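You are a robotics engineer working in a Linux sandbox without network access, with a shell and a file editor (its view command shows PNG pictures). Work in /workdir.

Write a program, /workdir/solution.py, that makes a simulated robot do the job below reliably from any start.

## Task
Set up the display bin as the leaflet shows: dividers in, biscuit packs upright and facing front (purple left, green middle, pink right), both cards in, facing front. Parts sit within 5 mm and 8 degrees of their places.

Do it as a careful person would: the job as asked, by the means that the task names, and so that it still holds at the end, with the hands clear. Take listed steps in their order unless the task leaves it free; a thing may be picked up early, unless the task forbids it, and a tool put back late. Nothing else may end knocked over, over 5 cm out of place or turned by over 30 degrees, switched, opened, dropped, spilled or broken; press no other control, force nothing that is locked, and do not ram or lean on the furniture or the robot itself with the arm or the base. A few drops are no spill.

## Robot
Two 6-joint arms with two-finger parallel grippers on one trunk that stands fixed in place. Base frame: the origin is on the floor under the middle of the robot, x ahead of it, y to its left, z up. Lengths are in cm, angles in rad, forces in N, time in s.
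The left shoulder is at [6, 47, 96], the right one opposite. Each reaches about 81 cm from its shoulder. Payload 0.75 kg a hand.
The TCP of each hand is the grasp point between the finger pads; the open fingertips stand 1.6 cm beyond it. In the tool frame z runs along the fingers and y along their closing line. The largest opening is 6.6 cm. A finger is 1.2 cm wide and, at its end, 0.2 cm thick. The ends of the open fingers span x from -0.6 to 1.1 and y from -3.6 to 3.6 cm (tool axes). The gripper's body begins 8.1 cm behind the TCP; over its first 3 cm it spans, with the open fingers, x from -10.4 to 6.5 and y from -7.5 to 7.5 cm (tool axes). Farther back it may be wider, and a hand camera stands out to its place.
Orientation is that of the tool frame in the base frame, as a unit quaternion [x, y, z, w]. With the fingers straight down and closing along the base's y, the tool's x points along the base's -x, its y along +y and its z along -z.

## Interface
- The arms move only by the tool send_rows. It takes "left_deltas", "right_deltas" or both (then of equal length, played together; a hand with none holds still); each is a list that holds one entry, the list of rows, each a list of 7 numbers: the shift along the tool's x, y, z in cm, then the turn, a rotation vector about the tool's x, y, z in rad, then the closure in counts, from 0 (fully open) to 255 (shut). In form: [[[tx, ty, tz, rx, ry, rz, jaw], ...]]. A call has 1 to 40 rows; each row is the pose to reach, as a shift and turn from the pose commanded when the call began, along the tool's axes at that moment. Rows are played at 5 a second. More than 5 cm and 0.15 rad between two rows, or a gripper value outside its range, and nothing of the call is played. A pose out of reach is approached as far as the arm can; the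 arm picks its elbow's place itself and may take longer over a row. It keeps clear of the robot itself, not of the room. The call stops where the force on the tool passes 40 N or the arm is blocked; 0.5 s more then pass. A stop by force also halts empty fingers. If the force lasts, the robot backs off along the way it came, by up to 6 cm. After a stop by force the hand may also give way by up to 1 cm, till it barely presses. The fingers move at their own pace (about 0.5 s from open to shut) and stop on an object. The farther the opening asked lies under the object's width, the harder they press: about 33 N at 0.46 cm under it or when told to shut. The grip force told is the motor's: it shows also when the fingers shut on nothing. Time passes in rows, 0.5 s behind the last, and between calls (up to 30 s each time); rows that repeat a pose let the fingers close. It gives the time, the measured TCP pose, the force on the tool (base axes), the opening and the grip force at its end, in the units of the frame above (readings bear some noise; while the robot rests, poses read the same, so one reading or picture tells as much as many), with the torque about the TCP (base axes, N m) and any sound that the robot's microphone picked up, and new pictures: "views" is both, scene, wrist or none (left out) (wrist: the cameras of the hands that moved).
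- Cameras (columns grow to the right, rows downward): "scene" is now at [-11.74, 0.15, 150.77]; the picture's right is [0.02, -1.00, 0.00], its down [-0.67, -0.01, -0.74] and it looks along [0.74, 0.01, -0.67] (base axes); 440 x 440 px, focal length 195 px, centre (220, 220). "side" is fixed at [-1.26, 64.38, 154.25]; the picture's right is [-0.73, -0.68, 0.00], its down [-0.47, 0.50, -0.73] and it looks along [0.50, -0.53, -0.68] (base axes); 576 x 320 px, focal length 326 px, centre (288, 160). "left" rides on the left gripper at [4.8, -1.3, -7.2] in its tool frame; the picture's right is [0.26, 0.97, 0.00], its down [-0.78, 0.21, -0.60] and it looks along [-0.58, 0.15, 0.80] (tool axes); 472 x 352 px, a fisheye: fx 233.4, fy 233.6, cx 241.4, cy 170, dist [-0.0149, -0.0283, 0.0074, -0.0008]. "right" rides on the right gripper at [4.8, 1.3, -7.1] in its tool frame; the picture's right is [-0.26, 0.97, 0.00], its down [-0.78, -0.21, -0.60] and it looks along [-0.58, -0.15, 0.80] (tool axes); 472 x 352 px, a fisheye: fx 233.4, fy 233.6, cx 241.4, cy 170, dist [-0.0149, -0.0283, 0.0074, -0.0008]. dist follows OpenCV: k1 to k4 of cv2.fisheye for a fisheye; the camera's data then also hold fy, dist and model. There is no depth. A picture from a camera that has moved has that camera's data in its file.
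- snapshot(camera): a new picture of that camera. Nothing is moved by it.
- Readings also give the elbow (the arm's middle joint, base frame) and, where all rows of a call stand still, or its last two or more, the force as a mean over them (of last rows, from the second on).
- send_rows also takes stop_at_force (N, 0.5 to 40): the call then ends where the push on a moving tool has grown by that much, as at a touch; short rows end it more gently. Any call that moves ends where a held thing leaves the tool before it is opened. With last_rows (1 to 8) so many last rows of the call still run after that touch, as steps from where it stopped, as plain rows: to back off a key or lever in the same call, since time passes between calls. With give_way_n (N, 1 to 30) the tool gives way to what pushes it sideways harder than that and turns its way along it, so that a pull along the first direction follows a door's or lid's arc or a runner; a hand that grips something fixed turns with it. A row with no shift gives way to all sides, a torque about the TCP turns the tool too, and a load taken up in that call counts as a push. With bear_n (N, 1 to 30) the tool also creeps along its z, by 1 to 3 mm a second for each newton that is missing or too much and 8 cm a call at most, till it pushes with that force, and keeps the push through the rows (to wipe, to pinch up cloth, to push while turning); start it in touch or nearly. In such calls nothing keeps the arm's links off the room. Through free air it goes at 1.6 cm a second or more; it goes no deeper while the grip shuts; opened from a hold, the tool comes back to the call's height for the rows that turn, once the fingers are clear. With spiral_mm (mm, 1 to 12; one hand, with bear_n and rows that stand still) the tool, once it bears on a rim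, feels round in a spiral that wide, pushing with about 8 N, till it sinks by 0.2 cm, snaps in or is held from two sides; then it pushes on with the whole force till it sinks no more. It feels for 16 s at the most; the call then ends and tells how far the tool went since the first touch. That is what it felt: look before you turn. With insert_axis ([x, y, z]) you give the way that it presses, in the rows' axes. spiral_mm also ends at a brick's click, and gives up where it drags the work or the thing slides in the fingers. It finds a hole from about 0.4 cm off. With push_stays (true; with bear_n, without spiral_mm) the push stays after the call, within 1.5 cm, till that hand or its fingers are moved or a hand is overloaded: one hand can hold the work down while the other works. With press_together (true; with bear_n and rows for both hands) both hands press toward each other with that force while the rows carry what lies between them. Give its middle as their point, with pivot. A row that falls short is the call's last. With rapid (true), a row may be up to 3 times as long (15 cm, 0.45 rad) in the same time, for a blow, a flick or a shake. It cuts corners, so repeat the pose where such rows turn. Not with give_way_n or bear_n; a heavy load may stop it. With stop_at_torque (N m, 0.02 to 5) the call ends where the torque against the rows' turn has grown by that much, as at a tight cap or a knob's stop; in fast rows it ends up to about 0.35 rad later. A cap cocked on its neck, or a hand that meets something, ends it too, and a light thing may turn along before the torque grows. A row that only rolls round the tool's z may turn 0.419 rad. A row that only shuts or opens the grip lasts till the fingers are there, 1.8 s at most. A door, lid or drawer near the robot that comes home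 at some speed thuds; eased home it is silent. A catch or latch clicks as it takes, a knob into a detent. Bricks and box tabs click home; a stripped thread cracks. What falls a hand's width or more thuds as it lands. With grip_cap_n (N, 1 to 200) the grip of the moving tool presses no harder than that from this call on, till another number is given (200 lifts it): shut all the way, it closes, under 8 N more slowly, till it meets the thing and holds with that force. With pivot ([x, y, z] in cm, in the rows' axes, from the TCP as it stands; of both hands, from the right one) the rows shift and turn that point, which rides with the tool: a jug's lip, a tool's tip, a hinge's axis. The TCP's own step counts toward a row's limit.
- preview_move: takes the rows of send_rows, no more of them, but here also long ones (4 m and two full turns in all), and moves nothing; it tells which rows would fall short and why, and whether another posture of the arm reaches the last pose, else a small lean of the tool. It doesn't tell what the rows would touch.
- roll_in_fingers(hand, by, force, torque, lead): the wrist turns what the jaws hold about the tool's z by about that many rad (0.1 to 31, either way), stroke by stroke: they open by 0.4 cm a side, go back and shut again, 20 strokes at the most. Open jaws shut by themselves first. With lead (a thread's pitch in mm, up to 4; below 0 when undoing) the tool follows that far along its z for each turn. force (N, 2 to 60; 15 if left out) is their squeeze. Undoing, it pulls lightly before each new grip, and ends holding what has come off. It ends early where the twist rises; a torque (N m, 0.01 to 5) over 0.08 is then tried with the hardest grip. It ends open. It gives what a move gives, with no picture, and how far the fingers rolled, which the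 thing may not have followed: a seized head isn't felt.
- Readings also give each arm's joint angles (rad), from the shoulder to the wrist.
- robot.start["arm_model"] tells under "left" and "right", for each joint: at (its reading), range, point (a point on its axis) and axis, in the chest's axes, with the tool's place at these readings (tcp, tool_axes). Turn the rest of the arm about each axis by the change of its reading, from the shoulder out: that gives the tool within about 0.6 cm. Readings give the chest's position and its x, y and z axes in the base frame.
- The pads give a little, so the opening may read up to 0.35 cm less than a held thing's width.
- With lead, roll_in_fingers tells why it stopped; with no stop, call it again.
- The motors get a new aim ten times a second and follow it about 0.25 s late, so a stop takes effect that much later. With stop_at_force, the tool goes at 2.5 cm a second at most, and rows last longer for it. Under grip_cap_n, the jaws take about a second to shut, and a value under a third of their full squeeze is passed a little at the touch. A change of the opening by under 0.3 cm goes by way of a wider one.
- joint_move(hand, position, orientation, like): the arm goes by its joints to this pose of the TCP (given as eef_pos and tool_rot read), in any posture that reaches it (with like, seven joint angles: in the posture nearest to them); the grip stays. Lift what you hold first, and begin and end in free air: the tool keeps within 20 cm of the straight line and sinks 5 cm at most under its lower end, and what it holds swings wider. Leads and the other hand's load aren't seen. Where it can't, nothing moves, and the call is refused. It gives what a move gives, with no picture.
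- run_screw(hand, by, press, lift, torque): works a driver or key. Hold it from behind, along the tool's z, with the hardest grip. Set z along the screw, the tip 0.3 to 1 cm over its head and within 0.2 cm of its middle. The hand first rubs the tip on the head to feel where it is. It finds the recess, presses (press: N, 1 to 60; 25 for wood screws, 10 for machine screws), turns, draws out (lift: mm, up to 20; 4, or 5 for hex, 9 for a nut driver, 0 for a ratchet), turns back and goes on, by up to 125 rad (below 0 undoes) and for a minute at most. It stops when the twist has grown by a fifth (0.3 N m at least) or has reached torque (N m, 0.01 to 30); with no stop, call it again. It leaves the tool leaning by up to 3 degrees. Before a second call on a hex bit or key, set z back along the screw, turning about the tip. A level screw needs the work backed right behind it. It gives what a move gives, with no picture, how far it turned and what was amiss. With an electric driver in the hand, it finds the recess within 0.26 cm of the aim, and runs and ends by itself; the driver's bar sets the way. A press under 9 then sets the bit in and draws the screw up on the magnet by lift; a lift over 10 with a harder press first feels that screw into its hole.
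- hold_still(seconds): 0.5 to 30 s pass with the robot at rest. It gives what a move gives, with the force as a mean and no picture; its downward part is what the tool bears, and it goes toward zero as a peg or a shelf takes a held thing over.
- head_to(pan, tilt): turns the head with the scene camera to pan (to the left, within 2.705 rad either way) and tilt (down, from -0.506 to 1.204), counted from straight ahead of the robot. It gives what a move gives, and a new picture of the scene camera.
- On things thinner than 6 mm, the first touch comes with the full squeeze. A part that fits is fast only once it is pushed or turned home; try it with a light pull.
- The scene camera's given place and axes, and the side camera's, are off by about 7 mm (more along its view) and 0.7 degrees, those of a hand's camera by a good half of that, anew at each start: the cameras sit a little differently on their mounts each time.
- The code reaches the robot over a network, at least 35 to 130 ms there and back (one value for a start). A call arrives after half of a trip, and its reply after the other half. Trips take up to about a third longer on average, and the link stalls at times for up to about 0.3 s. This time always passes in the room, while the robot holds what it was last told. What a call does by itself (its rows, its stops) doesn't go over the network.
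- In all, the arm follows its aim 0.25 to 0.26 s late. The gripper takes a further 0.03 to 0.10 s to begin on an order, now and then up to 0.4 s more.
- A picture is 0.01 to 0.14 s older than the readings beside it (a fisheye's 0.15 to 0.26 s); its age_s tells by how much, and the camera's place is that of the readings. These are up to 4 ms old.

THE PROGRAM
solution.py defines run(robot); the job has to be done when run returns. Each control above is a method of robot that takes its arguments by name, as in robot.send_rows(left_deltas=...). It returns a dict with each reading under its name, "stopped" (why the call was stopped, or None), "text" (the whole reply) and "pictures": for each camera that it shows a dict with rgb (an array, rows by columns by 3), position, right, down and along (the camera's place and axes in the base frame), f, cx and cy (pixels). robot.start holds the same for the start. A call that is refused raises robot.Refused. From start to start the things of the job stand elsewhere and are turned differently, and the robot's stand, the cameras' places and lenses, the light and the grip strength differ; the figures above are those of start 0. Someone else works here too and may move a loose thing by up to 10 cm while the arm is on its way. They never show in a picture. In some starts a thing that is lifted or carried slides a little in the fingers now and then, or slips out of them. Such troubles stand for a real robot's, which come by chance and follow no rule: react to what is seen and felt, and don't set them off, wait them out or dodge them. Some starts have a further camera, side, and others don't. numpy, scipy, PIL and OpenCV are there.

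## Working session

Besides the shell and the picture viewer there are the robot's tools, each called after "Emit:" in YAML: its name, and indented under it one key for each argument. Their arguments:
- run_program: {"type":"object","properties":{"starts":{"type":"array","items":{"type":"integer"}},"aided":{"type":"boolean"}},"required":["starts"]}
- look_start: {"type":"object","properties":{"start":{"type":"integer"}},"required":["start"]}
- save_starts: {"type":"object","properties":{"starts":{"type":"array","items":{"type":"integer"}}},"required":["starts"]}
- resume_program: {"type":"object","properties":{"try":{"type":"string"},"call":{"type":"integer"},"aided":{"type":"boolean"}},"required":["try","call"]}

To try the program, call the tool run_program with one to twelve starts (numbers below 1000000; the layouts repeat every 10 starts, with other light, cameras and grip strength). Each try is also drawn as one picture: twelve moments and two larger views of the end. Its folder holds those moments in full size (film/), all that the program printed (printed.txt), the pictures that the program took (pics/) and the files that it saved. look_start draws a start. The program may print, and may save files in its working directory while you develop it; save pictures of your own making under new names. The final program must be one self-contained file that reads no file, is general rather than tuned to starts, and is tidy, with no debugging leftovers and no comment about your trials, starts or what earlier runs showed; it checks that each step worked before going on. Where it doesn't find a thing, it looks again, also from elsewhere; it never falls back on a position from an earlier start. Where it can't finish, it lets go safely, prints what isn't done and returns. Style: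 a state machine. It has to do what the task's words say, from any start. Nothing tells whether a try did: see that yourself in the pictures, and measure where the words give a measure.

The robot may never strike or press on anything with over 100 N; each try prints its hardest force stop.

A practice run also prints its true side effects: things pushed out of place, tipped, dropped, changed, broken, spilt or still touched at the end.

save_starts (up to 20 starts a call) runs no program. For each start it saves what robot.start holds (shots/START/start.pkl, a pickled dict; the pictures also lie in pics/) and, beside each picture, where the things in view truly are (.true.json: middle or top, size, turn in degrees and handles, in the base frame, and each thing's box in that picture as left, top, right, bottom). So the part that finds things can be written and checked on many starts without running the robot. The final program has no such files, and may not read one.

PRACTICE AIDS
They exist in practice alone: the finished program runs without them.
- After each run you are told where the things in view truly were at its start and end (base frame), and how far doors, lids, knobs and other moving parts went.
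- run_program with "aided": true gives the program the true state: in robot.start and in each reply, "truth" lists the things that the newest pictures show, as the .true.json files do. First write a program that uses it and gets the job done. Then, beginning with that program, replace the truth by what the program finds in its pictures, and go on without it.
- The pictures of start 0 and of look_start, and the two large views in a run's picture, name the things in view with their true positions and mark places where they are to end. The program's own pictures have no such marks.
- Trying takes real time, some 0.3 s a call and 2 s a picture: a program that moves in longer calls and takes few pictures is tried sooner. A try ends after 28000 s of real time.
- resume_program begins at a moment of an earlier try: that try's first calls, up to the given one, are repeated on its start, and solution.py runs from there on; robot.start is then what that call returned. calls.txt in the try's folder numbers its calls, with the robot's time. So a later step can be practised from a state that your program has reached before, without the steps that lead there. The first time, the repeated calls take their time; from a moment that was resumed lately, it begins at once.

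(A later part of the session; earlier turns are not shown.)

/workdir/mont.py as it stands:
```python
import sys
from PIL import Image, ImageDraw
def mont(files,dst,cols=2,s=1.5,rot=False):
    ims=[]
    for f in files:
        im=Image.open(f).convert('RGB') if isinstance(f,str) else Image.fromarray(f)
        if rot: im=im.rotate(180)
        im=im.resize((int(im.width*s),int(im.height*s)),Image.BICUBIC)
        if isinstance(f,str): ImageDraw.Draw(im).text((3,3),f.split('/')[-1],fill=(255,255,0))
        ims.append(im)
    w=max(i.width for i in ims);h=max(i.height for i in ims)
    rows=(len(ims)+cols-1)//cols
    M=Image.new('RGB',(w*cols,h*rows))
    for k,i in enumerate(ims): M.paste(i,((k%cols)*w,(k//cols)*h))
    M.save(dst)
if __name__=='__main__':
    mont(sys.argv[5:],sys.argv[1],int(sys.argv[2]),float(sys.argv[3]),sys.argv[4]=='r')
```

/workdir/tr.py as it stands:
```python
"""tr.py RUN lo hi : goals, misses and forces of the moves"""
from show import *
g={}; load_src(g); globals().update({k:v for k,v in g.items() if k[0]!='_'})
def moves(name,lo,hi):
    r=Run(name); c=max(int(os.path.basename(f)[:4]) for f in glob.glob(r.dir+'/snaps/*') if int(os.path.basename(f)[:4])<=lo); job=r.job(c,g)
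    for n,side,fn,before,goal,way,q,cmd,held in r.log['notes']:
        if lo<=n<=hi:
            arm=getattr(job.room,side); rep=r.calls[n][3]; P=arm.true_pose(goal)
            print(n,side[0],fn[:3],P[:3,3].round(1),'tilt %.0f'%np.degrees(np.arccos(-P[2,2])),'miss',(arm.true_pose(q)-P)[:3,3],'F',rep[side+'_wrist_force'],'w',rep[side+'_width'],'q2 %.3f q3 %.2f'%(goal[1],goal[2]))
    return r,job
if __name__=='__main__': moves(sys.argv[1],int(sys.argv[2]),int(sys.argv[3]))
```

```bash
cd /workdir; cat src/d_shapes.py
```

```text
# ---------------------------------------------------------------- shapes

FLAVOURS = {"purple": (0.43, 0.27, 0.68), "green": (0.33, 0.62, 0.27), "pink": (0.93, 0.43, 0.63)}
# Half sizes of a pack, and of the biscuits inside its thin rim.
PACK, CORE = np.array([3.8, 2.9, 1.05]), np.array([2.6, 1.9, 1.0])
BISCUITS = ((-0.25, -1.28, 0.97), (1.38, -0.88, 1.11))
# Half sizes of the flat parts, and the kind of edge that they make.
PLATES = {"ticket": ([4.25, 2.5, 0.15], "white"), "divider": ([8.9, 3.1, 0.15], "yellow"),
          "header": ([8.0, 3.75, 0.15], "red")}
BEVEL = np.array([0.07, 0.06, 0.03])
# The bin and the rack have x toward their back, y to the left and z up from the table.
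UPRIGHT = frame(np.array([[0, 0, -1], [-1, 0, 0], [0, 1, 0]]))
RACK = np.array([6.15, 6.4, 2.0])
STOCK = ("ticket", "divider", "divider", "header")
PITCH, RIB, EAVE, RIDGE, RIB_END, SLOT, WALL = 3.2, 0.43, 2.655, 3.48, 12.71, 4.265, 6.7
FLOOR, SEAT = np.array([9.42, 13.18, 0.2]), 0.4


def finger_edges(width):
    parts = []
    for side in (1, -1):
        at = lambda x, out, z: [x, side * (width / 2 + out + 0.02), z]
        parts += [Edges.line(at(-0.24, 0, 1.35), at(-2.536, 0.636, -5), 16, [1, 0, 0], "dark"),
                  Edges.line(at(0.61, 0, 1.62), at(0.01, 0, 1.63), 5, [0, 0, -1], "dark"),
                  Edges.line(at(0.76, 0.256, 1.62), at(1.62, 1.94, -2.5), 14, [-1, -0.3 * side, 0], "dark")]
    return Edges.join(parts)


def pillow(x, y):
    """Half the thickness of a pack."""
    return (PACK[2] * np.clip(1 - np.abs(x / 3.6) ** 2.2, 0, 1) ** 1.25
            * np.clip(1 - np.abs(y / 2.9) ** 8.6, 0, 1) ** 5.8)


def pack_print():
    """The edges of the print on a pack's face, with the face's normal at each."""
    parts = [Edges.line([2.82 * s, -2, 0], [2.82 * s, 2, 0], 8, [-s, 0, 0], "white") for s in (1, -1)]
    parts.append(Edges.line([-2.3, 1.55, 0], [0, 1.55, 0], 4, [0, -1, 0], "white"))
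    for (x, y, radius), (first, last) in zip(BISCUITS, ((85, 310), (-105, 140))):
        angles = np.radians(np.linspace(first, last, 10))
        out = np.c_[np.cos(angles), np.sin(angles), 0 * angles]
        parts.append(Edges([x, y, 0] + radius * out, np.cross([0, 0, 1], out), out, ["white"] * 10))
    edges = Edges.join(parts)
    x, y, _ = edges.points.T
    edges.points[:, 2] = pillow(x, y)
    normals = unit(np.c_[pillow(x - 0.1, y) - pillow(x + 0.1, y), pillow(x, y - 0.1) - pillow(x, y + 0.1), 0 * x + 0.2])
    for direction in (edges.along, edges.inward):
        direction[:, 2] = -(direction[:, :2] * normals[:, :2]).sum(1) / normals[:, 2]
    return edges, normals


PRINT, PRINT_NORMALS = pack_print()


def print_shape(eye, view=None):
    return PRINT[(unit(eye - PRINT.points) * PRINT_NORMALS).sum(1) > 0.4]


def pack_shape(flavour):
    def shape(eye, view=None):
        parts = [print_shape(eye)]
        for s in (1, -1):
            if abs(eye[2]) > 0.65 * (3.75 - s * eye[0]):
                parts.append(Edges.line([3.75 * s, -2.6, 0], [3.75 * s, 2.6, 0], 8, [-s, 0, 0], flavour))
            if abs(eye[2]) > 0.9 * (2.87 - s * eye[1]):
                for end in (1, -1):
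                    parts.append(Edges.line([3.0 * end, 2.87 * s, 0], [3.6 * end, 2.87 * s, 0], 2, [0, -s, 0], flavour))
        return Edges.join(parts)
    return shape


def outline(low, high, eye, kind, spacing=0.8):
    """The edges of a box that stand against what is behind it."""
    low, high, parts = np.asarray(low, float), np.asarray(high, float), []
    for axis in range(3):
        j, k = (axis + 1) % 3, (axis + 2) % 3
        for sj, sk in itertools.product((1, -1), repeat=2):
            a = low.copy()
            a[j], a[k] = (high if sj > 0 else low)[j], (high if sk > 0 else low)[k]
            b = a.copy()
            b[axis] = high[axis]
            count = int((high[axis] - low[axis]) / spacing)
            if count and (sj * (eye[j] - a[j]) > 0) != (sk * (eye[k] - a[k]) > 0):
                parts.append(Edges.line(a, b, count, -sj * np.eye(3)[j] - sk * np.eye(3)[k], kind))
    return Edges.join(parts)


def plate_shape(kind):
    half, edge = np.subtract(PLATES[kind][0], BEVEL), PLATES[kind][1]
    return lambda eye, view=None: outline(np.negative(half), half, eye, edge, 0.5)


def ticket_shape(eye, view=None):
    """The yellow price box and the red band on the ticket's face, or its outline where the face does not show."""
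    if unit(eye)[2] < 0.3:
        return plate_shape("ticket")(eye)
    parts = []
    for left, bottom, right, top, kind in ((0.74, -2.03, 3.83, 0.32, "yellow"), (-3.97, 1.44, 3.97, 2.27, "red")):
        corners = np.array([[left, bottom, 0.15], [right, bottom, 0.15], [right, top, 0.15], [left, top, 0.15]])
        for a, b in zip(corners, np.roll(corners, -1, 0)):
            parts.append(Edges.line(a, b, int(np.linalg.norm(b - a) / 0.4), np.cross([0, 0, 1], b - a), kind))
    return Edges.join(parts)


def rack_shape(eye, view=None):
    return outline(-RACK * [1, 1, 0], RACK, eye, "dark", 0.4)


def groove(index, along=0.0, lean=0.0):
    """The pose, in the rack's frame, of the plate that stands in this groove."""
    return shift(3.0 * index - 4.5, along, 1.2) @ turn("y", lean) @ UPRIGHT @ shift(y=PLATES[STOCK[index]][0][1] - 0.7)


def group_shape(members):
    """The shape of several things, given as (kind, pose), that may hide each other."""
    solids = [(RIBS if kind == "bin" else SOLIDS[kind]).at(pose) for kind, pose in members]
    others = [sum(solids[:i] + solids[i + 1:], Solids()) for i in range(len(members))]

    def shape(eye, view=None):
        parts = [SHAPES[kind](carry(inv(pose), eye)).at(pose) for kind, pose in members]
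        return Edges.join([edges[~screens.hide(edges.points, eye)] for edges, screens in zip(parts, others)])
    return shape


def bin_model():
    """All edges of the bin's ribs and floor, the side of its rib that each is on, and its role."""
    parts, sides, roles = [], [], []

    def add(role, side, *line):
        parts.append(Edges.line(*line))
        sides.extend([side] * line[2])
        roles.extend([role] * line[2])

    for x, s in itertools.product((np.arange(6) - 2.5) * PITCH, (1, -1)):
        face, down = x + s * RIB, np.array([s * RIB, 0, EAVE - RIDGE])
        for a, b in ((0.4 - RIB_END, -SLOT - 0.7), (0.7 - SLOT, SLOT - 0.7), (SLOT + 0.7, RIB_END - 0.4)):
            add("ridge", s, [x, a, RIDGE], [x, b, RIDGE], 4, down, "light")
            add("roof", s, [face, a, EAVE], [face, b, EAVE], 4, -down, "light")
        for y, t in itertools.product((SLOT, -SLOT), (1, -1)):
            add("roof", s, [face, y + 0.19 * t, EAVE], [x, y + 0.4 * t, RIDGE], 2, [0, t, 0], "light")
            add("face", s, [face, y + 0.15 * t, 1.0], [face, y + 0.15 * t, 2.5], 2, [0, t, 0], "light")
        for t in (1, -1):
            add("roof", s, [face, t * RIB_END, EAVE], [x, t * RIB_END, RIDGE], 2, [0, -t, 0], "grey")
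            add("face", s, [face, t * RIB_END, 0.6], [face, t * RIB_END, EAVE], 3, [0, -t, 0], "grey")
    x, y, z = FLOOR
    for s in (1, -1):
        add("floor", 0, [0.5 - x, s * y, z], [x - 0.5, s * y, z], 14, [0, -s, 0], "grey")
        for t in (1, -1):
            add("floor", 0, [s * x, t * (y - 0.5), z], [s * x, t * 5.5, z], 6, [-s, 0, 0], "grey")
    return Edges.join(parts), np.array(sides), np.array(roles)


BIN_EDGES, BIN_SIDES, BIN_ROLES = bin_model()
RIBS = sum((Solids.box([x - RIB, -RIB_END, 0], [x + RIB, RIB_END, RIDGE],
                       [([s * (RIDGE - EAVE), 0, RIB], [x, 0, RIDGE]) for s in (1, -1)])
            for x in (np.arange(6) - 2.5) * PITCH), Solids())


def bin_shape(eye, view=None):
    points = BIN_EDGES.points
    sight = unit(eye - points)
    roof = lambda s: (sight[:, 0] * s * (RIDGE - EAVE) + sight[:, 2] * RIB) / np.hypot(RIDGE - EAVE, RIB)
    shows = np.select([BIN_ROLES == "ridge", BIN_ROLES == "roof", BIN_ROLES == "face"],
                      [(roof(BIN_SIDES) > 0.25) & (roof(-BIN_SIDES) < 0), roof(BIN_SIDES) > 0.25,
                       sight[:, 0] * BIN_SIDES > 0.2], True)
    behind = points - sight * ((points[:, 2] - FLOOR[2]) / sight[:, 2])[:, None]
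    against_table = (np.abs(behind[:, 1]) > FLOOR[1] + 0.15) & (sight[:, 1] * points[:, 1] < 0)
    shows &= (BIN_EDGES.kinds != "grey") | (BIN_ROLES == "floor") | against_table
    edges = BIN_EDGES[shows]
    return edges[~RIBS.hide(edges.points, eye)]


# The leaflet's frame lies at the middle of its foot; it leans back.
LEAFLET, LEAFLET_UP = 21.0, np.array([0.5, 0, 0.866])
LEAFLET_EDGES = Edges.join([Edges.line([0, -LEAFLET, 0], [0, LEAFLET, 0], 40, LEAFLET_UP, "white"),
                            *(Edges.line([0, y, 0], [0, y, 0] + 14 * LEAFLET_UP, 14, [0, -y, 0], "white")
                              for y in (LEAFLET, -LEAFLET))])

SHAPES = {"leaflet": lambda eye, view=None: LEAFLET_EDGES, "bin": bin_shape, "rack": rack_shape, **{kind: pack_shape(kind) for kind in FLAVOURS},
          "ticket": ticket_shape, "divider": plate_shape("divider"), "header": plate_shape("header")}
BOXES = {"bin": ([-10.6, -13.3, 0], [10.8, 13.3, 7.5]), "rack": (-RACK * [1, 1, 0], RACK),
         **{kind: (-PACK, PACK) for kind in FLAVOURS},
         **{kind: (np.negative(half), half) for kind, (half, _) in PLATES.items()}}
SOLIDS = {**{kind: Solids.box(*box) for kind, box in BOXES.items()},
          "bin": Solids.box(*BOXES["bin"], [([-0.33, 0, 1], [0, 0, 7.0])]),
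          "leaflet": Solids.box([-0.7, -LEAFLET - 1, 0], [25, LEAFLET + 1, 32], [(np.cross(LEAFLET_UP, [0, 1, 0]), [-0.7, 0, 0])])}


class Place:
    """A place in the bin: what goes there, its pose in the bin's frame, and the gates on the way down.

    A gate is a height over the seat at which the part is lined up before it enters something narrow.
    """

    def __init__(self, kind, name, x, y, foot, rims, degrees=0):
        self.kind, self.name, self.gates = kind, name, [rim + 0.6 - foot for rim in rims]
        self.approach = max(self.gates[0] + 1.5, 9 - foot)
        self.seat = flat(x, y, foot + BOXES[kind][1][1], degrees) @ UPRIGHT


# In the leaflet's order; each column is filled from the back.
PLACES = [Place("divider", "left divider", 0, SLOT, SEAT, (WALL, RIDGE), -90),
          Place("divider", "right divider", 0, -SLOT, SEAT, (WALL, RIDGE), -90),
          *(Place(flavour, f"{flavour} pack {row + 1}", (row - 2) * PITCH, (1 - column) * 2 * SLOT, SEAT, (WALL,))
            for column, flavour in enumerate(FLAVOURS) for row in range(4, -1, -1)),
          Place("ticket", "price ticket", -9.85, 0, 0.6, (3.4,)),
          Place("header", "header card", 10.18, 0, 5.0, (7.3,))]


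# ---------------------------------------------------------------- finding things on the table

TABLE_LOW, TABLE_HIGH = np.array([14.0, -66.0]), np.array([92.0, 66.0])


def pack_paper(x, y):
    """How white a pack's face is, from 0 to 1."""
    white = ((np.abs(x) < 2.82) & (np.abs(y) < 2.75)).astype(np.float32)
    white[(np.abs(x + 1.16) < 1.29) & (np.abs(y - 1.91) < 0.36)] = 0.25
    white[(np.abs(x + 0.5) < 1.85) & (np.abs(y - 0.86) < 0.41)] = 0.7
    for cx, cy, radius in BISCUITS:
        white[np.hypot(x - cx, y - cy) < radius] = 0.15
    return white


def peaks(score, radius, least):
    """Indices of the local maxima above a least value, best first."""
    top = (score >= cv2.dilate(score, np.ones((2 * radius + 1,) * 2, np.uint8))) & (score > least)
    return sorted(map(tuple, np.argwhere(top)), key=lambda index: -score[index])


def flavour_at(view, pose):
    """The flavour whose colour the end bands of a pack at this pose have, or None."""
    bands = grid([-3.2, 3.2], np.linspace(-2.3, 2.3, 8), [0.1])
    paper = np.array([[-2.1, -0.9, 0], [-2.0, -1.6, 0], [-1.6, -2.0, 0], [1.0, 1.6, 0], [2.2, 0.9, 0], [0.7, 1.9, 0]])
    paper[:, 2] = pillow(paper[:, 0], paper[:, 1])
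    white = np.median(sample(view.rgb, view.pixels(carry(pose, paper))), 0)
    colours = sample(view.rgb, view.pixels(carry(pose, bands))) / white
    chroma = colours - colours.mean(1, keepdims=True)
    for name, colour in FLAVOURS.items():
        tint = unit(np.subtract(colour, np.mean(colour)))
        if np.mean((unit(chroma) @ tint > 0.92) & (chroma @ tint > 0.1)) > 0.35:
            return name
    return None


def spot_packs(view, height):
    """Rough poses of what looks like a pack lying face up with its middle at this height."""
    rgb, known, points = plan_view(view, height + 0.6, TABLE_LOW, TABLE_HIGH, 3)
    image = np.sqrt(rgb.min(2))
    x, y = np.meshgrid(*[np.arange(-15, 16) / 3] * 2, indexing="ij")
    angles, scores = np.arange(0, 360, 15), []
    for c, s in zip(np.cos(np.radians(angles)), np.sin(np.radians(angles))):
        along, up = c * x + s * y, c * y - s * x
        window = ((np.abs(along) < 4.0) & (np.abs(up) < 3.6)).astype(np.float32)
        window /= window.sum()
        pattern = cv2.GaussianBlur(pack_paper(along, up), (0, 0), 0.9)
        pattern -= (pattern * window).sum()
        level = cv2.filter2D(image, -1, window)
        contrast = np.sqrt(np.maximum(cv2.filter2D(image * image, -1, window) - level * level, 0) + 0.3)
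        score = cv2.filter2D(image, -1, pattern * window / np.sqrt((pattern ** 2 * window).sum())) / contrast
        scores.append(score * (cv2.filter2D(known.astype(np.float32), -1, window) > 0.85))
    spots = []
    for index in peaks(np.max(scores, 0), 6, 0.56):
        around = np.array([score[index] for score in scores])
        best = [i for i in np.argsort(-around) if around[i] >= max(around[i - 1], np.roll(around, -1)[i])]
        spots += [flat(*points[index][:2], height, angles[i]) for i in best[:2]]
    return spots


def spot_bin(view, table):
    """Rough poses of grey patches as large as the bin."""
    rgb, known, points = plan_view(view, table + 2, TABLE_LOW, TABLE_HIGH, 1)
    grey = np.where(known, np.where(np.abs(KINDS["grey"](*cv2.split(rgb + 1))) < 0.3, 1, -1), 0).astype(np.float32)
    x, y = np.meshgrid(*[np.arange(-20, 21.0)] * 2, indexing="ij")
    angles, scores = np.arange(-42, 43, 6), []
    for c, s in zip(np.cos(np.radians(angles)), np.sin(np.radians(angles))):
        outside = np.maximum(np.abs(c * x + s * y) - FLOOR[0], np.abs(c * y - s * x) - FLOOR[1])
        pattern = np.select([outside < 0, outside < 3.5], [1.0, -1.3])
        scores.append(cv2.filter2D(grey, -1, (pattern / np.abs(pattern).sum()).astype(np.float32)))
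    return [flat(*points[index][:2], table, angles[np.argmax([s[index] for s in scores])])
            for index in peaks(np.max(scores, 0), 6, 0.45)]


def spot_rack(view, table):
    """Rough places of yellow patches as large as the dividers."""
    rgb, known, points = plan_view(view, table + 5.5, TABLE_LOW, TABLE_HIGH, 2)
    yellow = ((KINDS["yellow"](*cv2.split(rgb / (rgb.sum(2, keepdims=True) + 1) + 1e-4)) > 0.6) & known).astype(np.uint8)
    count, labels, stats, _ = cv2.connectedComponentsWithStats(cv2.morphologyEx(yellow, cv2.MORPH_OPEN, np.ones((3, 3))))
    spots = []
    for label in np.argsort(-stats[1:, cv2.CC_STAT_AREA])[:2] + 1:
        patch = points[labels == label]
        if len(patch) > 120:
            x, y = np.linalg.eigh(np.cov(patch[:, :2].T))[1][:, 0]
            spots.append(flat(*patch.mean(0)[:2], table, np.degrees(np.arctan(y / x))))
    return spots
```

```bash
cd /workdir; python show.py 027_start22 a 3 1.0 174-229 | tail -1; cat src/c_vision.py
```

```text
[176, 183, 187, 199, 203, 209, 212, 215, 218, 221, 224, 227]
# ---------------------------------------------------------------- pictures

# Each kind of edge is a fall, from inside to outside, of one of these mixes of red, green and blue.
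KINDS = {
    "dark": lambda r, g, b: -np.sqrt(np.maximum(np.maximum(r, g), b)) / 4,
    "light": lambda r, g, b: np.sqrt((r + g + b) / 3) / 4,
    "grey": lambda r, g, b: 3 * (b - r) / (r + g + b),
    "white": lambda r, g, b: np.sqrt(np.minimum(np.minimum(r, g), b)) / 7,
    "purple": lambda r, g, b: 2.5 * (b - g) / (r + g + b),
    "green": lambda r, g, b: 2.5 * (g - r) / (r + g + b),
    "pink": lambda r, g, b: 3.5 * (b - g) / (r + g + b),
    "yellow": lambda r, g, b: 4 * (g - b - 1.2 * np.maximum(0, r - g)) / cv2.blur(r + g + b, (25, 25)),
    "red": lambda r, g, b: 3 * (r - 2 * g + b) / cv2.blur(r + g + b, (25, 25)),
}
# Nearer than this, the shapes' own roughness counts for more than the pixels do.
NEAREST = 19.0


def sample(image, uv):
    """Values of an image at any array of pixel positions."""
    points = np.asarray(uv, np.float32).reshape(-1, 2)
    padded = np.resize(points, (len(points) // 250 + 1, 250, 2))
    values = cv2.remap(image, padded, None, cv2.INTER_LINEAR, borderMode=cv2.BORDER_REPLICATE)
    return values.reshape(-1, *image.shape[2:])[:len(points)].reshape(*np.shape(uv)[:-1], *image.shape[2:])


class Edges:
    """Points on a thing's edges, with the edge's direction, the way inward and the edge's kind."""

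    def __init__(self, points=(), along=(), inward=(), kinds=()):
        self.points, self.along, self.inward = (np.reshape(a, (-1, 3)).astype(float) for a in (points, along, inward))
        self.kinds = np.asarray(kinds, "U8")

    @staticmethod
    def line(a, b, count, inward, kind):
        a, b = np.asarray(a, float), np.asarray(b, float)
        points = a + (b - a) * ((np.arange(count) + 0.5) / count)[:, None]
        return Edges(points, [unit(b - a)] * count, [unit(inward)] * count, [kind] * count)

    @staticmethod
    def join(parts):
        return Edges(*(np.concatenate(field) for field in zip(*(part.fields() for part in [Edges(), *parts]))))

    def fields(self):
        return self.points, self.along, self.inward, self.kinds

    def __getitem__(self, keep):
        return Edges(*(field[keep] for field in self.fields()))

    def at(self, pose):
        R = pose[:3, :3]
        return Edges(carry(pose, self.points), self.along @ R.T, self.inward @ R.T, self.kinds)


class Lens:
    """The fisheye of a hand's camera."""

    def __init__(self, picture):
        self.focal = np.array([picture["f"], picture["fy"]])
        self.centre = np.array([picture["cx"], picture["cy"]])
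        self.bend = np.r_[picture["dist"][::-1], 1.0]
        self.frame = np.zeros(np.shape(picture["rgb"])[:2], np.uint8)
        cv2.circle(self.frame, tuple(int(c) for c in self.centre), 230, 1, -1)
        self.frame[:3] = self.frame[-3:] = self.frame[:, :3] = self.frame[:, -3:] = 0

    def project(self, points):
        """Pixels of points given in the camera's frame."""
        radius = np.hypot(points[..., 0], points[..., 1]) + 1e-9
        angle = np.minimum(np.arctan2(radius, points[..., 2]), 1.5)
        scale = angle * np.polyval(self.bend, angle * angle) / radius
        return self.centre + self.focal * points[..., :2] * scale[..., None]

    def rays(self, uv):
        xy = (uv - self.centre) / self.focal
        bent = np.linalg.norm(xy, axis=-1) + 1e-9
        angle = np.minimum(bent, 1.3)
        for _ in range(8):
            angle = np.minimum(bent / np.polyval(self.bend, angle * angle), 1.5)
        return np.concatenate([xy * (np.sin(angle) / bent)[..., None], np.cos(angle)[..., None]], -1)

    def free(self, mount, width):
        """The part of the picture that the hand itself does not cover."""
        to_camera, covered = inv(mount), np.zeros_like(self.frame)
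        for piece in finger_hulls(width):
            for face in carry(to_camera, piece)[ConvexHull(piece).simplices]:
                rim = np.linspace(face, np.roll(face, 1, 0), 6).transpose(1, 0, 2)[::-1].reshape(-1, 3)
                cv2.fillPoly(covered, [self.project(rim).round().astype(np.int32)], 1)
        rail = self.project(carry(to_camera, np.linspace([-3.2, -14, -6.3], [-3.2, 14, -6.3], 20)))
        cv2.fillPoly(covered, [np.r_[rail, rail[::-1] + [0, 400]].round().astype(np.int32)], 1)
        return (self.frame > cv2.dilate(covered, np.ones((5, 5), np.uint8))).astype(np.float32)


class View:
    """A picture of a hand's camera, with the arm's state when it was taken."""

    def __init__(self, arm, picture):
        self.arm, self.lens, self.q, self.width = arm, arm.lens, arm.q, arm.width
        self.rgb = cv2.GaussianBlur(np.asarray(picture["rgb"], np.float32), (0, 0), 0.8) + 6
        self.maps = {}
        self.refresh()

    def refresh(self):
        """Takes over the arm's newest calibration."""
        self.pose = self.arm.true_pose(self.q) @ self.arm.mount
        self.free = self.lens.free(self.arm.mount, self.width)

    @property
    def eye(self):
        return self.pose[:3, 3]

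    def map(self, kind):
        if kind not in self.maps:
            self.maps[kind] = KINDS[kind](*cv2.split(self.rgb))
        return self.maps[kind]

    def pixels(self, points):
        return self.lens.project(carry(inv(self.pose), points))

    def match(self, edges, reach, free):
        """Seeks edges (in the camera's frame) across their direction, up to reach pixels away.

        Returns the normal of the plane of sight through each edge found, a weight for it,
        and which edges lie in the free part of the picture.
        """
        uv = self.lens.project(edges.points)
        tangent = unit(self.lens.project(edges.points + 0.01 * edges.along) - uv)
        normal = tangent[:, ::-1] * [-1, 1]
        inside = ((self.lens.project(edges.points + 0.01 * edges.inward) - uv) * normal).sum(1)
        normal *= np.where(inside > 0, -1, 1)[:, None]
        steps = np.arange(-reach - 1, reach + 1.01, 0.5)
        across = uv[:, None] + steps[:, None] * normal[:, None]
        probes = across[:, :, None] + np.array([-1.5, 0, 1.5])[:, None] * tangent[:, None, None]
        profile = np.zeros(across.shape[:2])
        for kind in set(edges.kinds):
            profile[edges.kinds == kind] = sample(self.map(kind), probes[edges.kinds == kind]).mean(2)
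        fall, steps = profile[:, :-4] - profile[:, 4:], steps[2:-2]
        peak = (fall[:, 1:-1] >= fall[:, :-2]) & (fall[:, 1:-1] > fall[:, 2:]) & (sample(free, across[:, 3:-3]) > 0.99)
        merit = np.where(peak, fall[:, 1:-1] * np.exp(-(steps[1:-1] / reach) ** 2), -1)
        row, best = np.arange(len(uv)), merit.argmax(1)
        a, b, c = (fall[row, best + i] for i in range(3))
        offset = steps[best + 1] + 0.5 * np.clip(0.5 * (a - c) / np.minimum(a - 2 * b + c, -1e-9), -1, 1)
        found = uv + offset[:, None] * normal
        seen = sample(free, uv) > 0.99
        planes = unit(np.cross(self.lens.rays(found - tangent), self.lens.rays(found + tangent)))
        return planes, np.clip(b / 0.25, 0, 1) * (merit[row, best] > 0.03) * seen, seen


class Fit:
    """Fits the edges of a shape to pictures.

    shape(eye, view) gives the edges that show from the eye, in the thing's frame. The pose
    starts from, and is held by the deviations sigma (along the thing's own axes) near, the guess.
    screens holds, for each view, the solids that may hide edges.
    """

    def __init__(self, shape, views, guess, sigma, reaches=(8, 5, 3, 2.5), screens=(), own=False):
        self.pose = guess
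        prior = np.diag(1 / np.asarray(sigma) ** 2)
        for reach in reaches:
            sights = [self.sight(shape, view, reach, solids, own) for view, solids in itertools.zip_longest(views, screens)]
            points, eyes, planes, weights = (np.concatenate(field) for field in zip(*sights))
            scale = max(0.5, reach / 3.5)
            for _ in range(3):
                R, lines = self.pose[:3, :3], carry(self.pose, points) - eyes
                ranges = np.linalg.norm(lines, axis=1).clip(0 if own else NEAREST)
                normals = planes * (views[0].lens.focal[0] / ranges)[:, None]
                misses = (lines * normals).sum(1)
                J = np.c_[normals @ R, np.cross(points, normals @ R)]
                W = weights / (1 + (misses / scale) ** 2) ** 2 / (2 * scale) ** 2
                self.information, self.slope = J.T @ (J * W[:, None]), J.T @ (W * misses)
                pull = prior @ to_six(inv(guess) @ self.pose)
                step = -np.linalg.solve(self.information + prior, self.slope + pull)
                self.slope = self.slope + self.information @ step
                self.pose = self.pose @ from_six(step)
        self.count = len(points)
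        self.hits = float((np.minimum(2 * weights, 1) * (np.abs(misses) < max(1.2, 0.4 * reaches[-1]))).sum())
        self.score = self.hits / max(self.count, 1)
        self.sigma = np.sqrt(np.diag(np.linalg.inv(self.information + prior)))

    def sight(self, shape, view, reach, screens, own):
        camera = view.arm.mount if own else view.pose
        edges = shape(carry(inv(self.pose), camera[:3, 3]), view)
        if screens is not None:
            edges = edges[~screens.hide(carry(self.pose, edges.points), camera[:3, 3])]
        free = view.lens.frame.astype(np.float32) if own else view.free
        planes, weights, seen = view.match(edges.at(inv(camera) @ self.pose), reach, free)
        return edges.points[seen], np.tile(camera[:3, 3], (seen.sum(), 1)), planes[seen] @ camera[:3, :3].T, weights[seen]


def sharpness(edges, eye, sigma):
    """How well these edges, seen from the eye (both in the thing's frame), pin down a pose that is known to sigma."""
    lines = edges.points - eye
    normals = unit(np.cross(lines, edges.along)) * (100 / np.linalg.norm(lines, axis=1))[:, None]
    J = np.c_[normals, np.cross(edges.points, normals)] * sigma
    return np.linalg.slogdet(np.eye(6) + J.T @ J)[1] / 2


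def seek(shape, views, guess, moves, width, screens=None):
    """The three best of many moves of a guess, judged by the contrast this far to both sides of the shape's edges."""
    scores = np.zeros(len(moves))
    for view in views:
        edges = shape(carry(inv(guess), view.eye), view)
        if screens is not None:
            edges = edges[~screens.hide(carry(guess, edges.points), view.eye)]
        to_camera = (inv(view.pose) @ guess @ moves).astype(np.float32)
        for kind in set(edges.kinds):
            some = edges[edges.kinds == kind]
            sides = np.array([some.points + width * some.inward, some.points - width * some.inward], np.float32)
            uv = view.lens.project(sides[:, None] @ to_camera[:, :3, :3].transpose(0, 2, 1) + to_camera[:, None, :3, 3])
            inside, outside = sample(view.map(kind), uv)
            scores += (np.clip(inside - outside, -0.1, 0.4) * sample(view.free, uv).min(0)).sum(1)
    return guess @ moves[np.argsort(-scores)[:3]]


def slides(cm, step, degrees):
    """Shifts along x and y, and turns about z, that cover a range."""
    count, turns = round(cm / step), round(degrees / (6 * step))
    shifts = np.tile(np.eye(4), ((2 * count + 1) ** 2, 1, 1))
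    shifts[:, :2, 3] = grid(*[np.arange(-count, count + 1) * step] * 2)
    return np.concatenate([shifts @ turn("z", 6 * step * i) for i in range(-turns, turns + 1)])


def plan_view(view, height, low, high, scale):
    """The picture laid onto a level plane; rows run along x and columns along y.

    Returns the colours, where they are known, and the place of every pixel.
    """
    x, y = np.meshgrid(*(np.arange(a, b, 1 / scale) for a, b in zip(low, high)), indexing="ij")
    points = np.stack([x, y, np.full_like(x, height)], -1)
    uv = view.pixels(points).astype(np.float32)
    steep = unit(view.eye - points)[..., 2] > 0.4
    known = (cv2.remap(view.free, uv, None, cv2.INTER_LINEAR) > 0.99) & steep
    return cv2.remap(view.rgb, uv, None, cv2.INTER_LINEAR), known, points
```

```bash
cd /workdir; cat src/e_world.py; cat src/a_geom.py
```

```text
# ---------------------------------------------------------------- what is known


class Thing:
    """Something of the job. While a hand holds it, grasp is its pose in the tool frame."""

    def __init__(self, kind, pose):
        self.kind, self.pose, self.grasp = kind, pose, None
        self.rest = 1.03 if kind in FLAVOURS else 0.0
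        self.credit = self.setbacks = 0

    @property
    def shape(self):
        return SHAPES[self.kind]

    @property
    def skin(self):
        return skin(*BOXES[self.kind], 2.0)

    @property
    def width(self):
        """The thing's size along the closing line of the hand that holds it."""
        return 2 * BOXES[self.kind][1][np.abs(self.grasp[1, :3]).argmax()]

    @property
    def solids(self):
        return SOLIDS[self.kind].at(self.pose)


class Calibration:
    """A Kalman filter over both arms' errors, the table's height and the things that lie still on it."""

    def __init__(self, arms, table):
        self.arms, self.marks = arms, []
        self.fixed = len(arms) * len(ERROR_SIZES) + 1
        self.mean = np.r_[np.zeros(self.fixed - 1), table]
        self.cov = np.eye(self.fixed)

    @property
    def table(self):
        return self.mean[self.fixed - 1]

    def terms(self, arm):
        first = self.arms.index(arm) * len(ERROR_SIZES)
        return slice(first, first + len(ERROR_SIZES))

    def place(self, thing):
        first = self.fixed + 3 * self.marks.index(thing)
        return slice(first, first + 3)

    def grow(self, mean, sigma):
        self.mean = np.r_[self.mean, mean]
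        self.cov = np.pad(self.cov, (0, len(mean))) + np.diag(np.r_[np.zeros(len(self.cov)), sigma] ** 2)

    def shrink(self, part):
        self.mean = np.delete(self.mean, part)
        self.cov = np.delete(np.delete(self.cov, part, 0), part, 1)

    def release(self, *things):
        """Forgets that things lie still (all of them if none is named)."""
        for thing in things or list(self.marks):
            if thing in self.marks:
                self.shrink(self.place(thing))
                self.marks.remove(thing)

    def effects(self, view):
        """The shift and turn of the view's camera for each error of its arm."""
        arm = view.arm
        poses = [arm.true_pose(view.q, arm.error + step) @ arm.mount
                 for step in np.r_[[0 * arm.error], 0.01 * np.eye(len(arm.error))]]
        return np.array([np.r_[(P - poses[0])[:3, 3], rotvec(P[:3, :3] @ poses[0][:3, :3].T)] for P in poses[1:]]).T / 0.01

    def doubt(self, view):
        """How far off the camera's height over the table and its tilt may be, in cm and in degrees."""
        J = np.zeros((6, len(self.mean)))
        J[:, self.terms(view.arm)], J[2, self.fixed - 1] = self.effects(view), -1
        sigma = np.sqrt(np.diag(J @ self.cov @ J.T))
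        return sigma[2] + 0.1, np.degrees(sigma[3:5].max()) + 0.2

    def fuse(self, view, sightings):
        """Takes in (thing, fit) pairs of one view. Returns the things that do rest flat on the table."""
        arm, effects, to_camera = view.arm, self.effects(view), inv(view.pose)
        for thing, fit in sightings:
            if thing not in self.marks:
                self.marks.append(thing)
                self.grow([*fit.pose[:2, 3], heading(fit.pose)], [20, 20, 60])
        self.grow(np.zeros(6), spread(0.05, 0.1))

        def camera(mean):
            pose = arm.true_pose(view.q, mean[self.terms(arm)]) @ arm.mount
            return frame(rot(mean[-3:]) @ pose[:3, :3], pose[:3, 3] + mean[-6:-3])

        def resting(thing, mean):
            x, y, degrees = mean[self.place(thing)]
            return flat(x, y, mean[self.fixed - 1] + thing.rest, degrees)

        def update(thing, seen, noise):
            mean = self.mean
            for _ in range(3):
                eye, pose = camera(mean), resting(thing, mean)
                lever = np.eye(6)
                lever[:3, 3:] = np.cross(np.eye(3), pose[:3, 3] - eye[:3, 3]).T
                J = np.zeros((6, len(mean)))
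                J[:, self.terms(arm)], J[:, -6:], J[2, self.fixed - 1] = lever @ effects, lever, -1
                J[[0, 1, 5], self.place(thing)] = -np.diag([1, 1, np.radians(1)])
                J = np.kron(np.eye(2), pose[:3, :3].T) @ J
                miss = to_six(inv(pose) @ eye @ seen) - J @ (mean - self.mean)
                weight = np.linalg.inv(J @ self.cov @ J.T + noise)
                gain = self.cov @ J.T @ weight
                mean = self.mean - gain @ miss
            if miss @ weight @ miss > 25:
                return False
            self.mean, self.cov = mean, self.cov - gain @ J @ self.cov
            self.cov = (self.cov + self.cov.T) / 2
            return True

        agreed = []
        for thing, fit in sorted(sightings, key=lambda pair: -pair[1].hits):
            noise = np.linalg.inv(fit.information + np.diag(spread(5.0, 20.0) ** -2))
            seen = to_camera @ fit.pose @ from_six(-noise @ fit.slope)
            noise = noise + np.diag(spread(0.04, 0.2 if thing.kind == "bin" else 0.8) ** 2)
            if not update(thing, seen, noise):
                part = self.place(thing)
                self.cov[part, part] += np.diag([20.0, 20.0, 60.0]) ** 2
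                if not update(thing, seen, noise):
                    thing.pose = fit.pose
                    continue
            agreed.append(thing)
        view.pose = camera(self.mean)
        self.shrink(slice(-6, None))
        for thing, _ in sightings:
            if thing not in agreed:
                self.release(thing)
        for thing in self.marks:
            thing.pose = resting(thing, self.mean)
        for each in self.arms:
            each.error = self.mean[self.terms(each)]
        return agreed


def calibrate_mount(arm, views):
    """Finds where the camera truly sits on the hand from the fingers in its pictures."""
    to_camera = inv(arm.mount)
    fit = Fit(lambda eye, view: finger_edges(view.width).at(to_camera), views, arm.mount, spread(0.4, 0.4),
              (30, 25, 20, 14, 10, 6, 4, 3, 3), own=True)
    if fit.score > 0.5:
        arm.mount = arm.mount @ inv(fit.pose) @ arm.mount
    return fit.score > 0.5


"""Sets up the biscuit display bin: dividers, fifteen packs, price ticket and header card.

Lengths are in cm. Poses are 4x4 matrices in the base frame. A part's own frame has x along
its length, y toward its top edge and z out of its face.
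"""
import itertools
from collections import Counter

import cv2
import numpy as np
from scipy.spatial import ConvexHull
from scipy.spatial.transform import Rotation


class Trouble(Exception):
    """A step did not work out."""


# ---------------------------------------------------------------- frames


def rot(vector):
    return cv2.Rodrigues(np.asarray(vector, float))[0]


def rotvec(R):
    return Rotation.from_matrix(R).as_rotvec()


def frame(R=None, p=None):
    M = np.eye(4)
    if R is not None:
        M[:3, :3] = R
    if p is not None:
        M[:3, 3] = p
    return M


def shift(x=0.0, y=0.0, z=0.0):
    return frame(p=(x, y, z))


def turn(axis, degrees):
    return frame(rot(np.eye(3)["xyz".index(axis)] * np.radians(degrees)))


def flat(x, y, z, degrees):
    return shift(x, y, z) @ turn("z", degrees)


def raised(pose, cm):
    return shift(z=cm) @ pose


def inv(M):
    return frame(M[:3, :3].T, -M[:3, :3].T @ M[:3, 3])


def carry(M, points):
    return np.asarray(points, float) @ M[:3, :3].T + M[:3, 3]


def from_six(v):
    return frame(rot(v[3:6]), v[:3])


def to_six(M):
    return np.r_[M[:3, 3], rotvec(M[:3, :3])]


def blend(A, B, part):
    return A @ from_six(to_six(inv(A) @ B) * part)


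def apart(A, B):
    """Distance in cm and angle in degrees between two poses."""
    step = to_six(inv(A) @ B)
    return np.linalg.norm(step[:3]), np.degrees(np.linalg.norm(step[3:]))


def unit(v):
    v = np.asarray(v, float)
    return v / (np.linalg.norm(v, axis=-1, keepdims=True) + 1e-12)


def heading(M):
    """Turn of a frame's x axis about the vertical, in degrees."""
    return float(np.degrees(np.arctan2(M[1, 0], M[0, 0])))


def wrap(degrees):
    return (degrees + 180.0) % 360.0 - 180.0


def spread(cm, degrees):
    """Six standard deviations from those of the shifts and those of the turns."""
    return np.r_[np.broadcast_to(cm, 3), np.radians(np.broadcast_to(degrees, 3))]


def grid(*axes):
    return np.array(list(itertools.product(*axes)), float)


def skin(low, high, spacing):
    """Points all over the faces of a box."""
    points = grid(*(np.linspace(a, b, int((b - a) / spacing) + 2) for a, b in zip(low, high)))
    return points[(np.isclose(points, low) | np.isclose(points, high)).any(1)]


class Solids:
    """A set of convex solids, each the points with normal . point <= offset for eight planes."""

    def __init__(self, normals=None, offsets=None):
        self.normals = np.zeros((0, 8, 3)) if normals is None else np.asarray(normals, float)
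        self.offsets = np.zeros((0, 8)) if offsets is None else np.asarray(offsets, float)

    @staticmethod
    def box(low, high, bevels=()):
        """A box, with up to two more planes given as (normal, point)."""
        planes = [(n, high) for n in np.eye(3)] + [(-n, low) for n in np.eye(3)] + [(unit(n), p) for n, p in bevels]
        planes += planes[:8 - len(planes)]
        return Solids([[n for n, _ in planes]], [[np.dot(n, p) for n, p in planes]])

    def __add__(self, other):
        return Solids(np.concatenate([self.normals, other.normals]), np.concatenate([self.offsets, other.offsets]))

    def at(self, pose):
        normals = self.normals @ pose[:3, :3].T
        return Solids(normals, self.offsets + normals @ pose[:3, 3])

    def heights(self, points):
        return (points @ self.normals.reshape(-1, 3).T).reshape(len(points), -1, 8) - self.offsets

    def clearance(self, points):
        """The least distance of the points from the solids; below zero inside one."""
        return self.heights(points).max(2).min() if len(self.offsets) else np.inf

    def hide(self, points, eye):
        """Which of the points cannot be seen from the eye."""
        if not len(self.offsets) or not len(points):
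            return np.zeros(len(points), bool)
        near = self.heights(points) + 0.04
        slope = self.heights(eye[None]) + 0.04 - near
        crossing = -near / np.where(np.abs(slope) < 1e-9, 1e-9, slope)
        enter = np.where(slope < -1e-9, crossing, 0).max(2).clip(0)
        leave = np.where(slope >= -1e-9, crossing, 1).min(2).clip(None, 1)
        return (enter < leave).any(1)
```

```bash
cd /workdir; python show.py 027_start22 a 3 1.0 176 183 187 199 203 209
```

```text
[176, 183, 187, 199, 203, 209]
```

View /workdir/v/a.png

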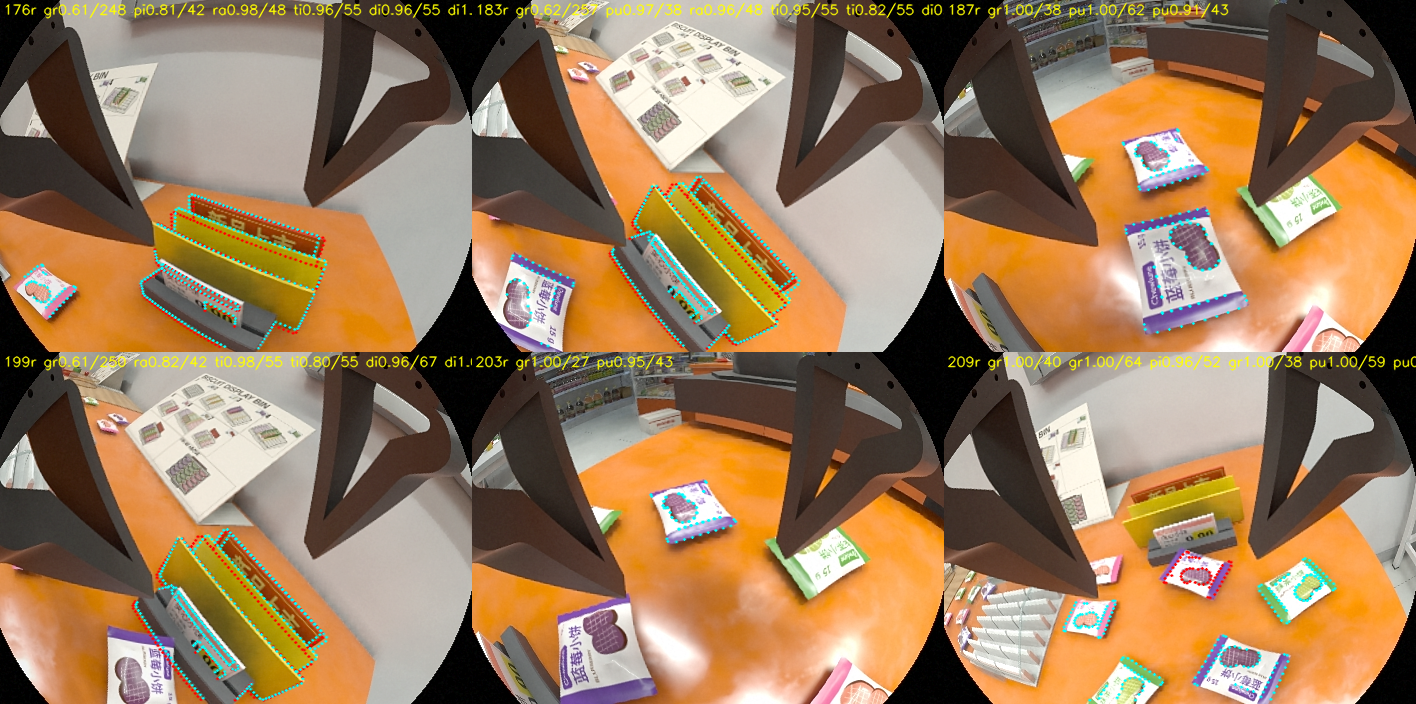

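```bash
cd /workdir; grep -n -A22 "take_plate" runs/027_start23/trace.txt | tail -32 | cut -c1-160; echo; grep -n -B12 -A6 "price ticket, insert: the left" runs/027_start29/trace.txt | cut -c1-200; python tr.py 027_start29 885 904
```

```text
291-  off [ 0.19 -3.6   1.46  0.18 -2.54  1.17]
292-  grasp 0.98/46 [ 0.2 -0.2  0.1 -0.  -0.  -0.3] 0.17
293-  off [-3.16  3.52 -3.63 -3.17  2.39 -3.64]
294-  grasp 0.97/49 [ 0.7 -1.   0.   0.  -0.   0.4] 0.17
295-  off [-2.9   3.73 -4.97 -2.9   3.31 -4.64]
296-  grasp 0.90/47 [-0.5  0.7  0.1 -0.  -0.  -0. ] 0.17
297-  off [-0.59  1.13  0.78 -0.59  1.17  0.26]
298-placed price ticket 1.00/66 [-0.7  2.2 -1.1 -1.7  0.1 -0. ]
299-== 1504 choose t=2602
300:== 1504 take_plate t=2602
301-  rack 0.99/80 [0.  0.2 0.3 0.  0.  0.2]
302-  plate 3 0.77/63 [ 0.5  0.1  2.7  5.2 -0.   0. ]
303-== 1516 insert t=2620
304-  display 0.74/262 [-1.2 -0.5  0.1  0.2  0.1  0.1]
305-  grasp 0.41/80 [ 0.2 -6.3  0.1 -0.   0.   0.3] 0.2
306-header card, insert: the header part does not show in the right hand
307-== 1530 recover t=2640
308-== 1533 choose t=2646
309-== 1533 insert t=2646
310-  display 0.75/262 [-1.  -0.7  0.2  0.2  0.   0.2]
311-  grasp 0.39/80 [-0.1 -3.5  0.1 -0.   0.   0.4] 0.2
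312-header card, insert: the header part does not show in the right hand
313-== 1546 recover t=2657
314-== 1549 choose t=2663
315-== 1549 insert t=2663
316-  display 0.72/257 [-1.6 -0.6  0.3  0.1  0.1  0. ]
317-  grasp 0.41/80 [14.6 -7.8 -0.   0.   0.   0.3] 0.2
318-header card, insert: the header part does not show in the right hand
319-== 1562 recover t=2674
320-== 1565 choose t=2680
321-== 1565 insert t=2680
322-  display 0.70/262 [-1.6 -0.6  0.1  0.2  0.   0.2]

256-== 868 insert t=1495
257-  grasp 0.92/51 [-1.   1.3 -0.2  0.   0.   0.5] 2.05
258-  off [-0.83  0.59 -0.17 -0.84  1.5  -0.39]
259-  grasp 0.94/50 [ 0.1 -0.  -0.2  0.   0.   0.5] 2.05
260-placed pink pack 1 0.91/33 [ 2.8 -0.7 -0.4  0.2  0.5 -0.5]
261-== 886 choose t=1537
262-== 886 take_plate t=1537
263-  rack 0.98/84 [ 2.5 -0.3  0.7 -0.   0.   0.3]
264-  plate 0 0.80/55 [-6.9  0.1  1.2  5.8  0.1  0. ]
265-  plate 3 0.79/63 [ 1.5 -0.6  1.3  2.2  0.1 -0.1]
266-== 896 insert t=1558
267-  [call 899] stopped in row 29 (left hand): the arm was blocked (arm near the other arm); the commanded pose is now the measured one []
268:price ticket, insert: the left hand was stopped on its way
269-== 899 recover t=1572
270-  [call 902] None ['right hand out of reach, approached as far as the arm can: row 3 (row 3: the arm would meet the other arm; short by 1.2 cm and 0.0 rad)']
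271-price ticket, recover: the right hand was stopped
272-== 902 choose t=1576
273-== 902 insert t=1576
274-  [call 904] None ['right hand out of reach, approached as far as the arm can: row 1 (row 1: the arm would meet the other arm; short by 1.4 cm and 0.0 rad)']
886 l fol [ 37.2  43.7 101.8] tilt 10 miss [-0.05 -0.04 -0.05] F [3.1, -0.3, 0.4] w 2.64 q2 -0.250 q3 2.00
887 r fol [ 46.  -39.8  88.1] tilt 49 miss [ 0.07 -0.    0.07] F [2.5, 1.8, -2.2] w 6.6 q2 0.102 q3 2.41
891 r fol [ 53.2 -41.2  86.5] tilt 16 miss [-0.01  0.04  0.09] F [-4.7, -0.7, 0.4] w 4.06 q2 0.468 q3 1.61
892 r fol [ 53.2 -41.2  82.1] tilt 16 miss [ 0.01 -0.09 -0.03] F [1.6, 0.7, 0.8] w 4.06 q2 0.545 q3 1.65
893 r fol [ 53.2 -41.2  79.5] tilt 16 miss [ 0.   -0.12  0.09] F [0.9, 0.3, 1.5] w 4.06 q2 0.596 q3 1.66
894 r gri [ 53.2 -41.2  79.5] tilt 16 miss [ 0.07 -0.12  0.  ] F [1.9, 1.0, 4.0] w 0.22 q2 0.596 q3 1.66
895 r fol [ 53.2 -41.2  81.7] tilt 16 miss [ 0.04 -0.02 -0.05] F [0.9, -0.3, -2.8] w 0.19 q2 0.552 q3 1.65
896 r fol [ 53.2 -41.2  88.5] tilt 16 miss [-0.09 -0.13 -0.04] F [0.8, 0.2, -2.7] w 0.19 q2 0.437 q3 1.59
897 r fol [31.8 -5.5 88. ] tilt 15 miss [0.03 0.24 0.43] F [0.6, -0.9, 1.9] w 0.19 q2 0.729 q3 1.10
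898 r fol [31.8 -5.5 83. ] tilt 15 miss [-0.12  0.03  0.07] F [0.0, 0.3, 1.5] w 0.19 q2 0.791 q3 1.16
899 l fol [ 18.8   0.  105.6] tilt 57 miss [0. 0. 0.] F [0.3, -2.7, -1.0] w 6.6 q2 0.081 q3 1.80
902 r fol [31.6 -5.3 85.2] tilt 15 miss [0. 0. 0.] F [1.6, 0.7, -1.3] w 0.19 q2 0.758 q3 1.15
904 r fol [31.6 -5.5 85.3] tilt 15 miss [0. 0. 0.] F [1.5, 2.1, -1.8] w 0.19 q2 0.757 q3 1.15
```

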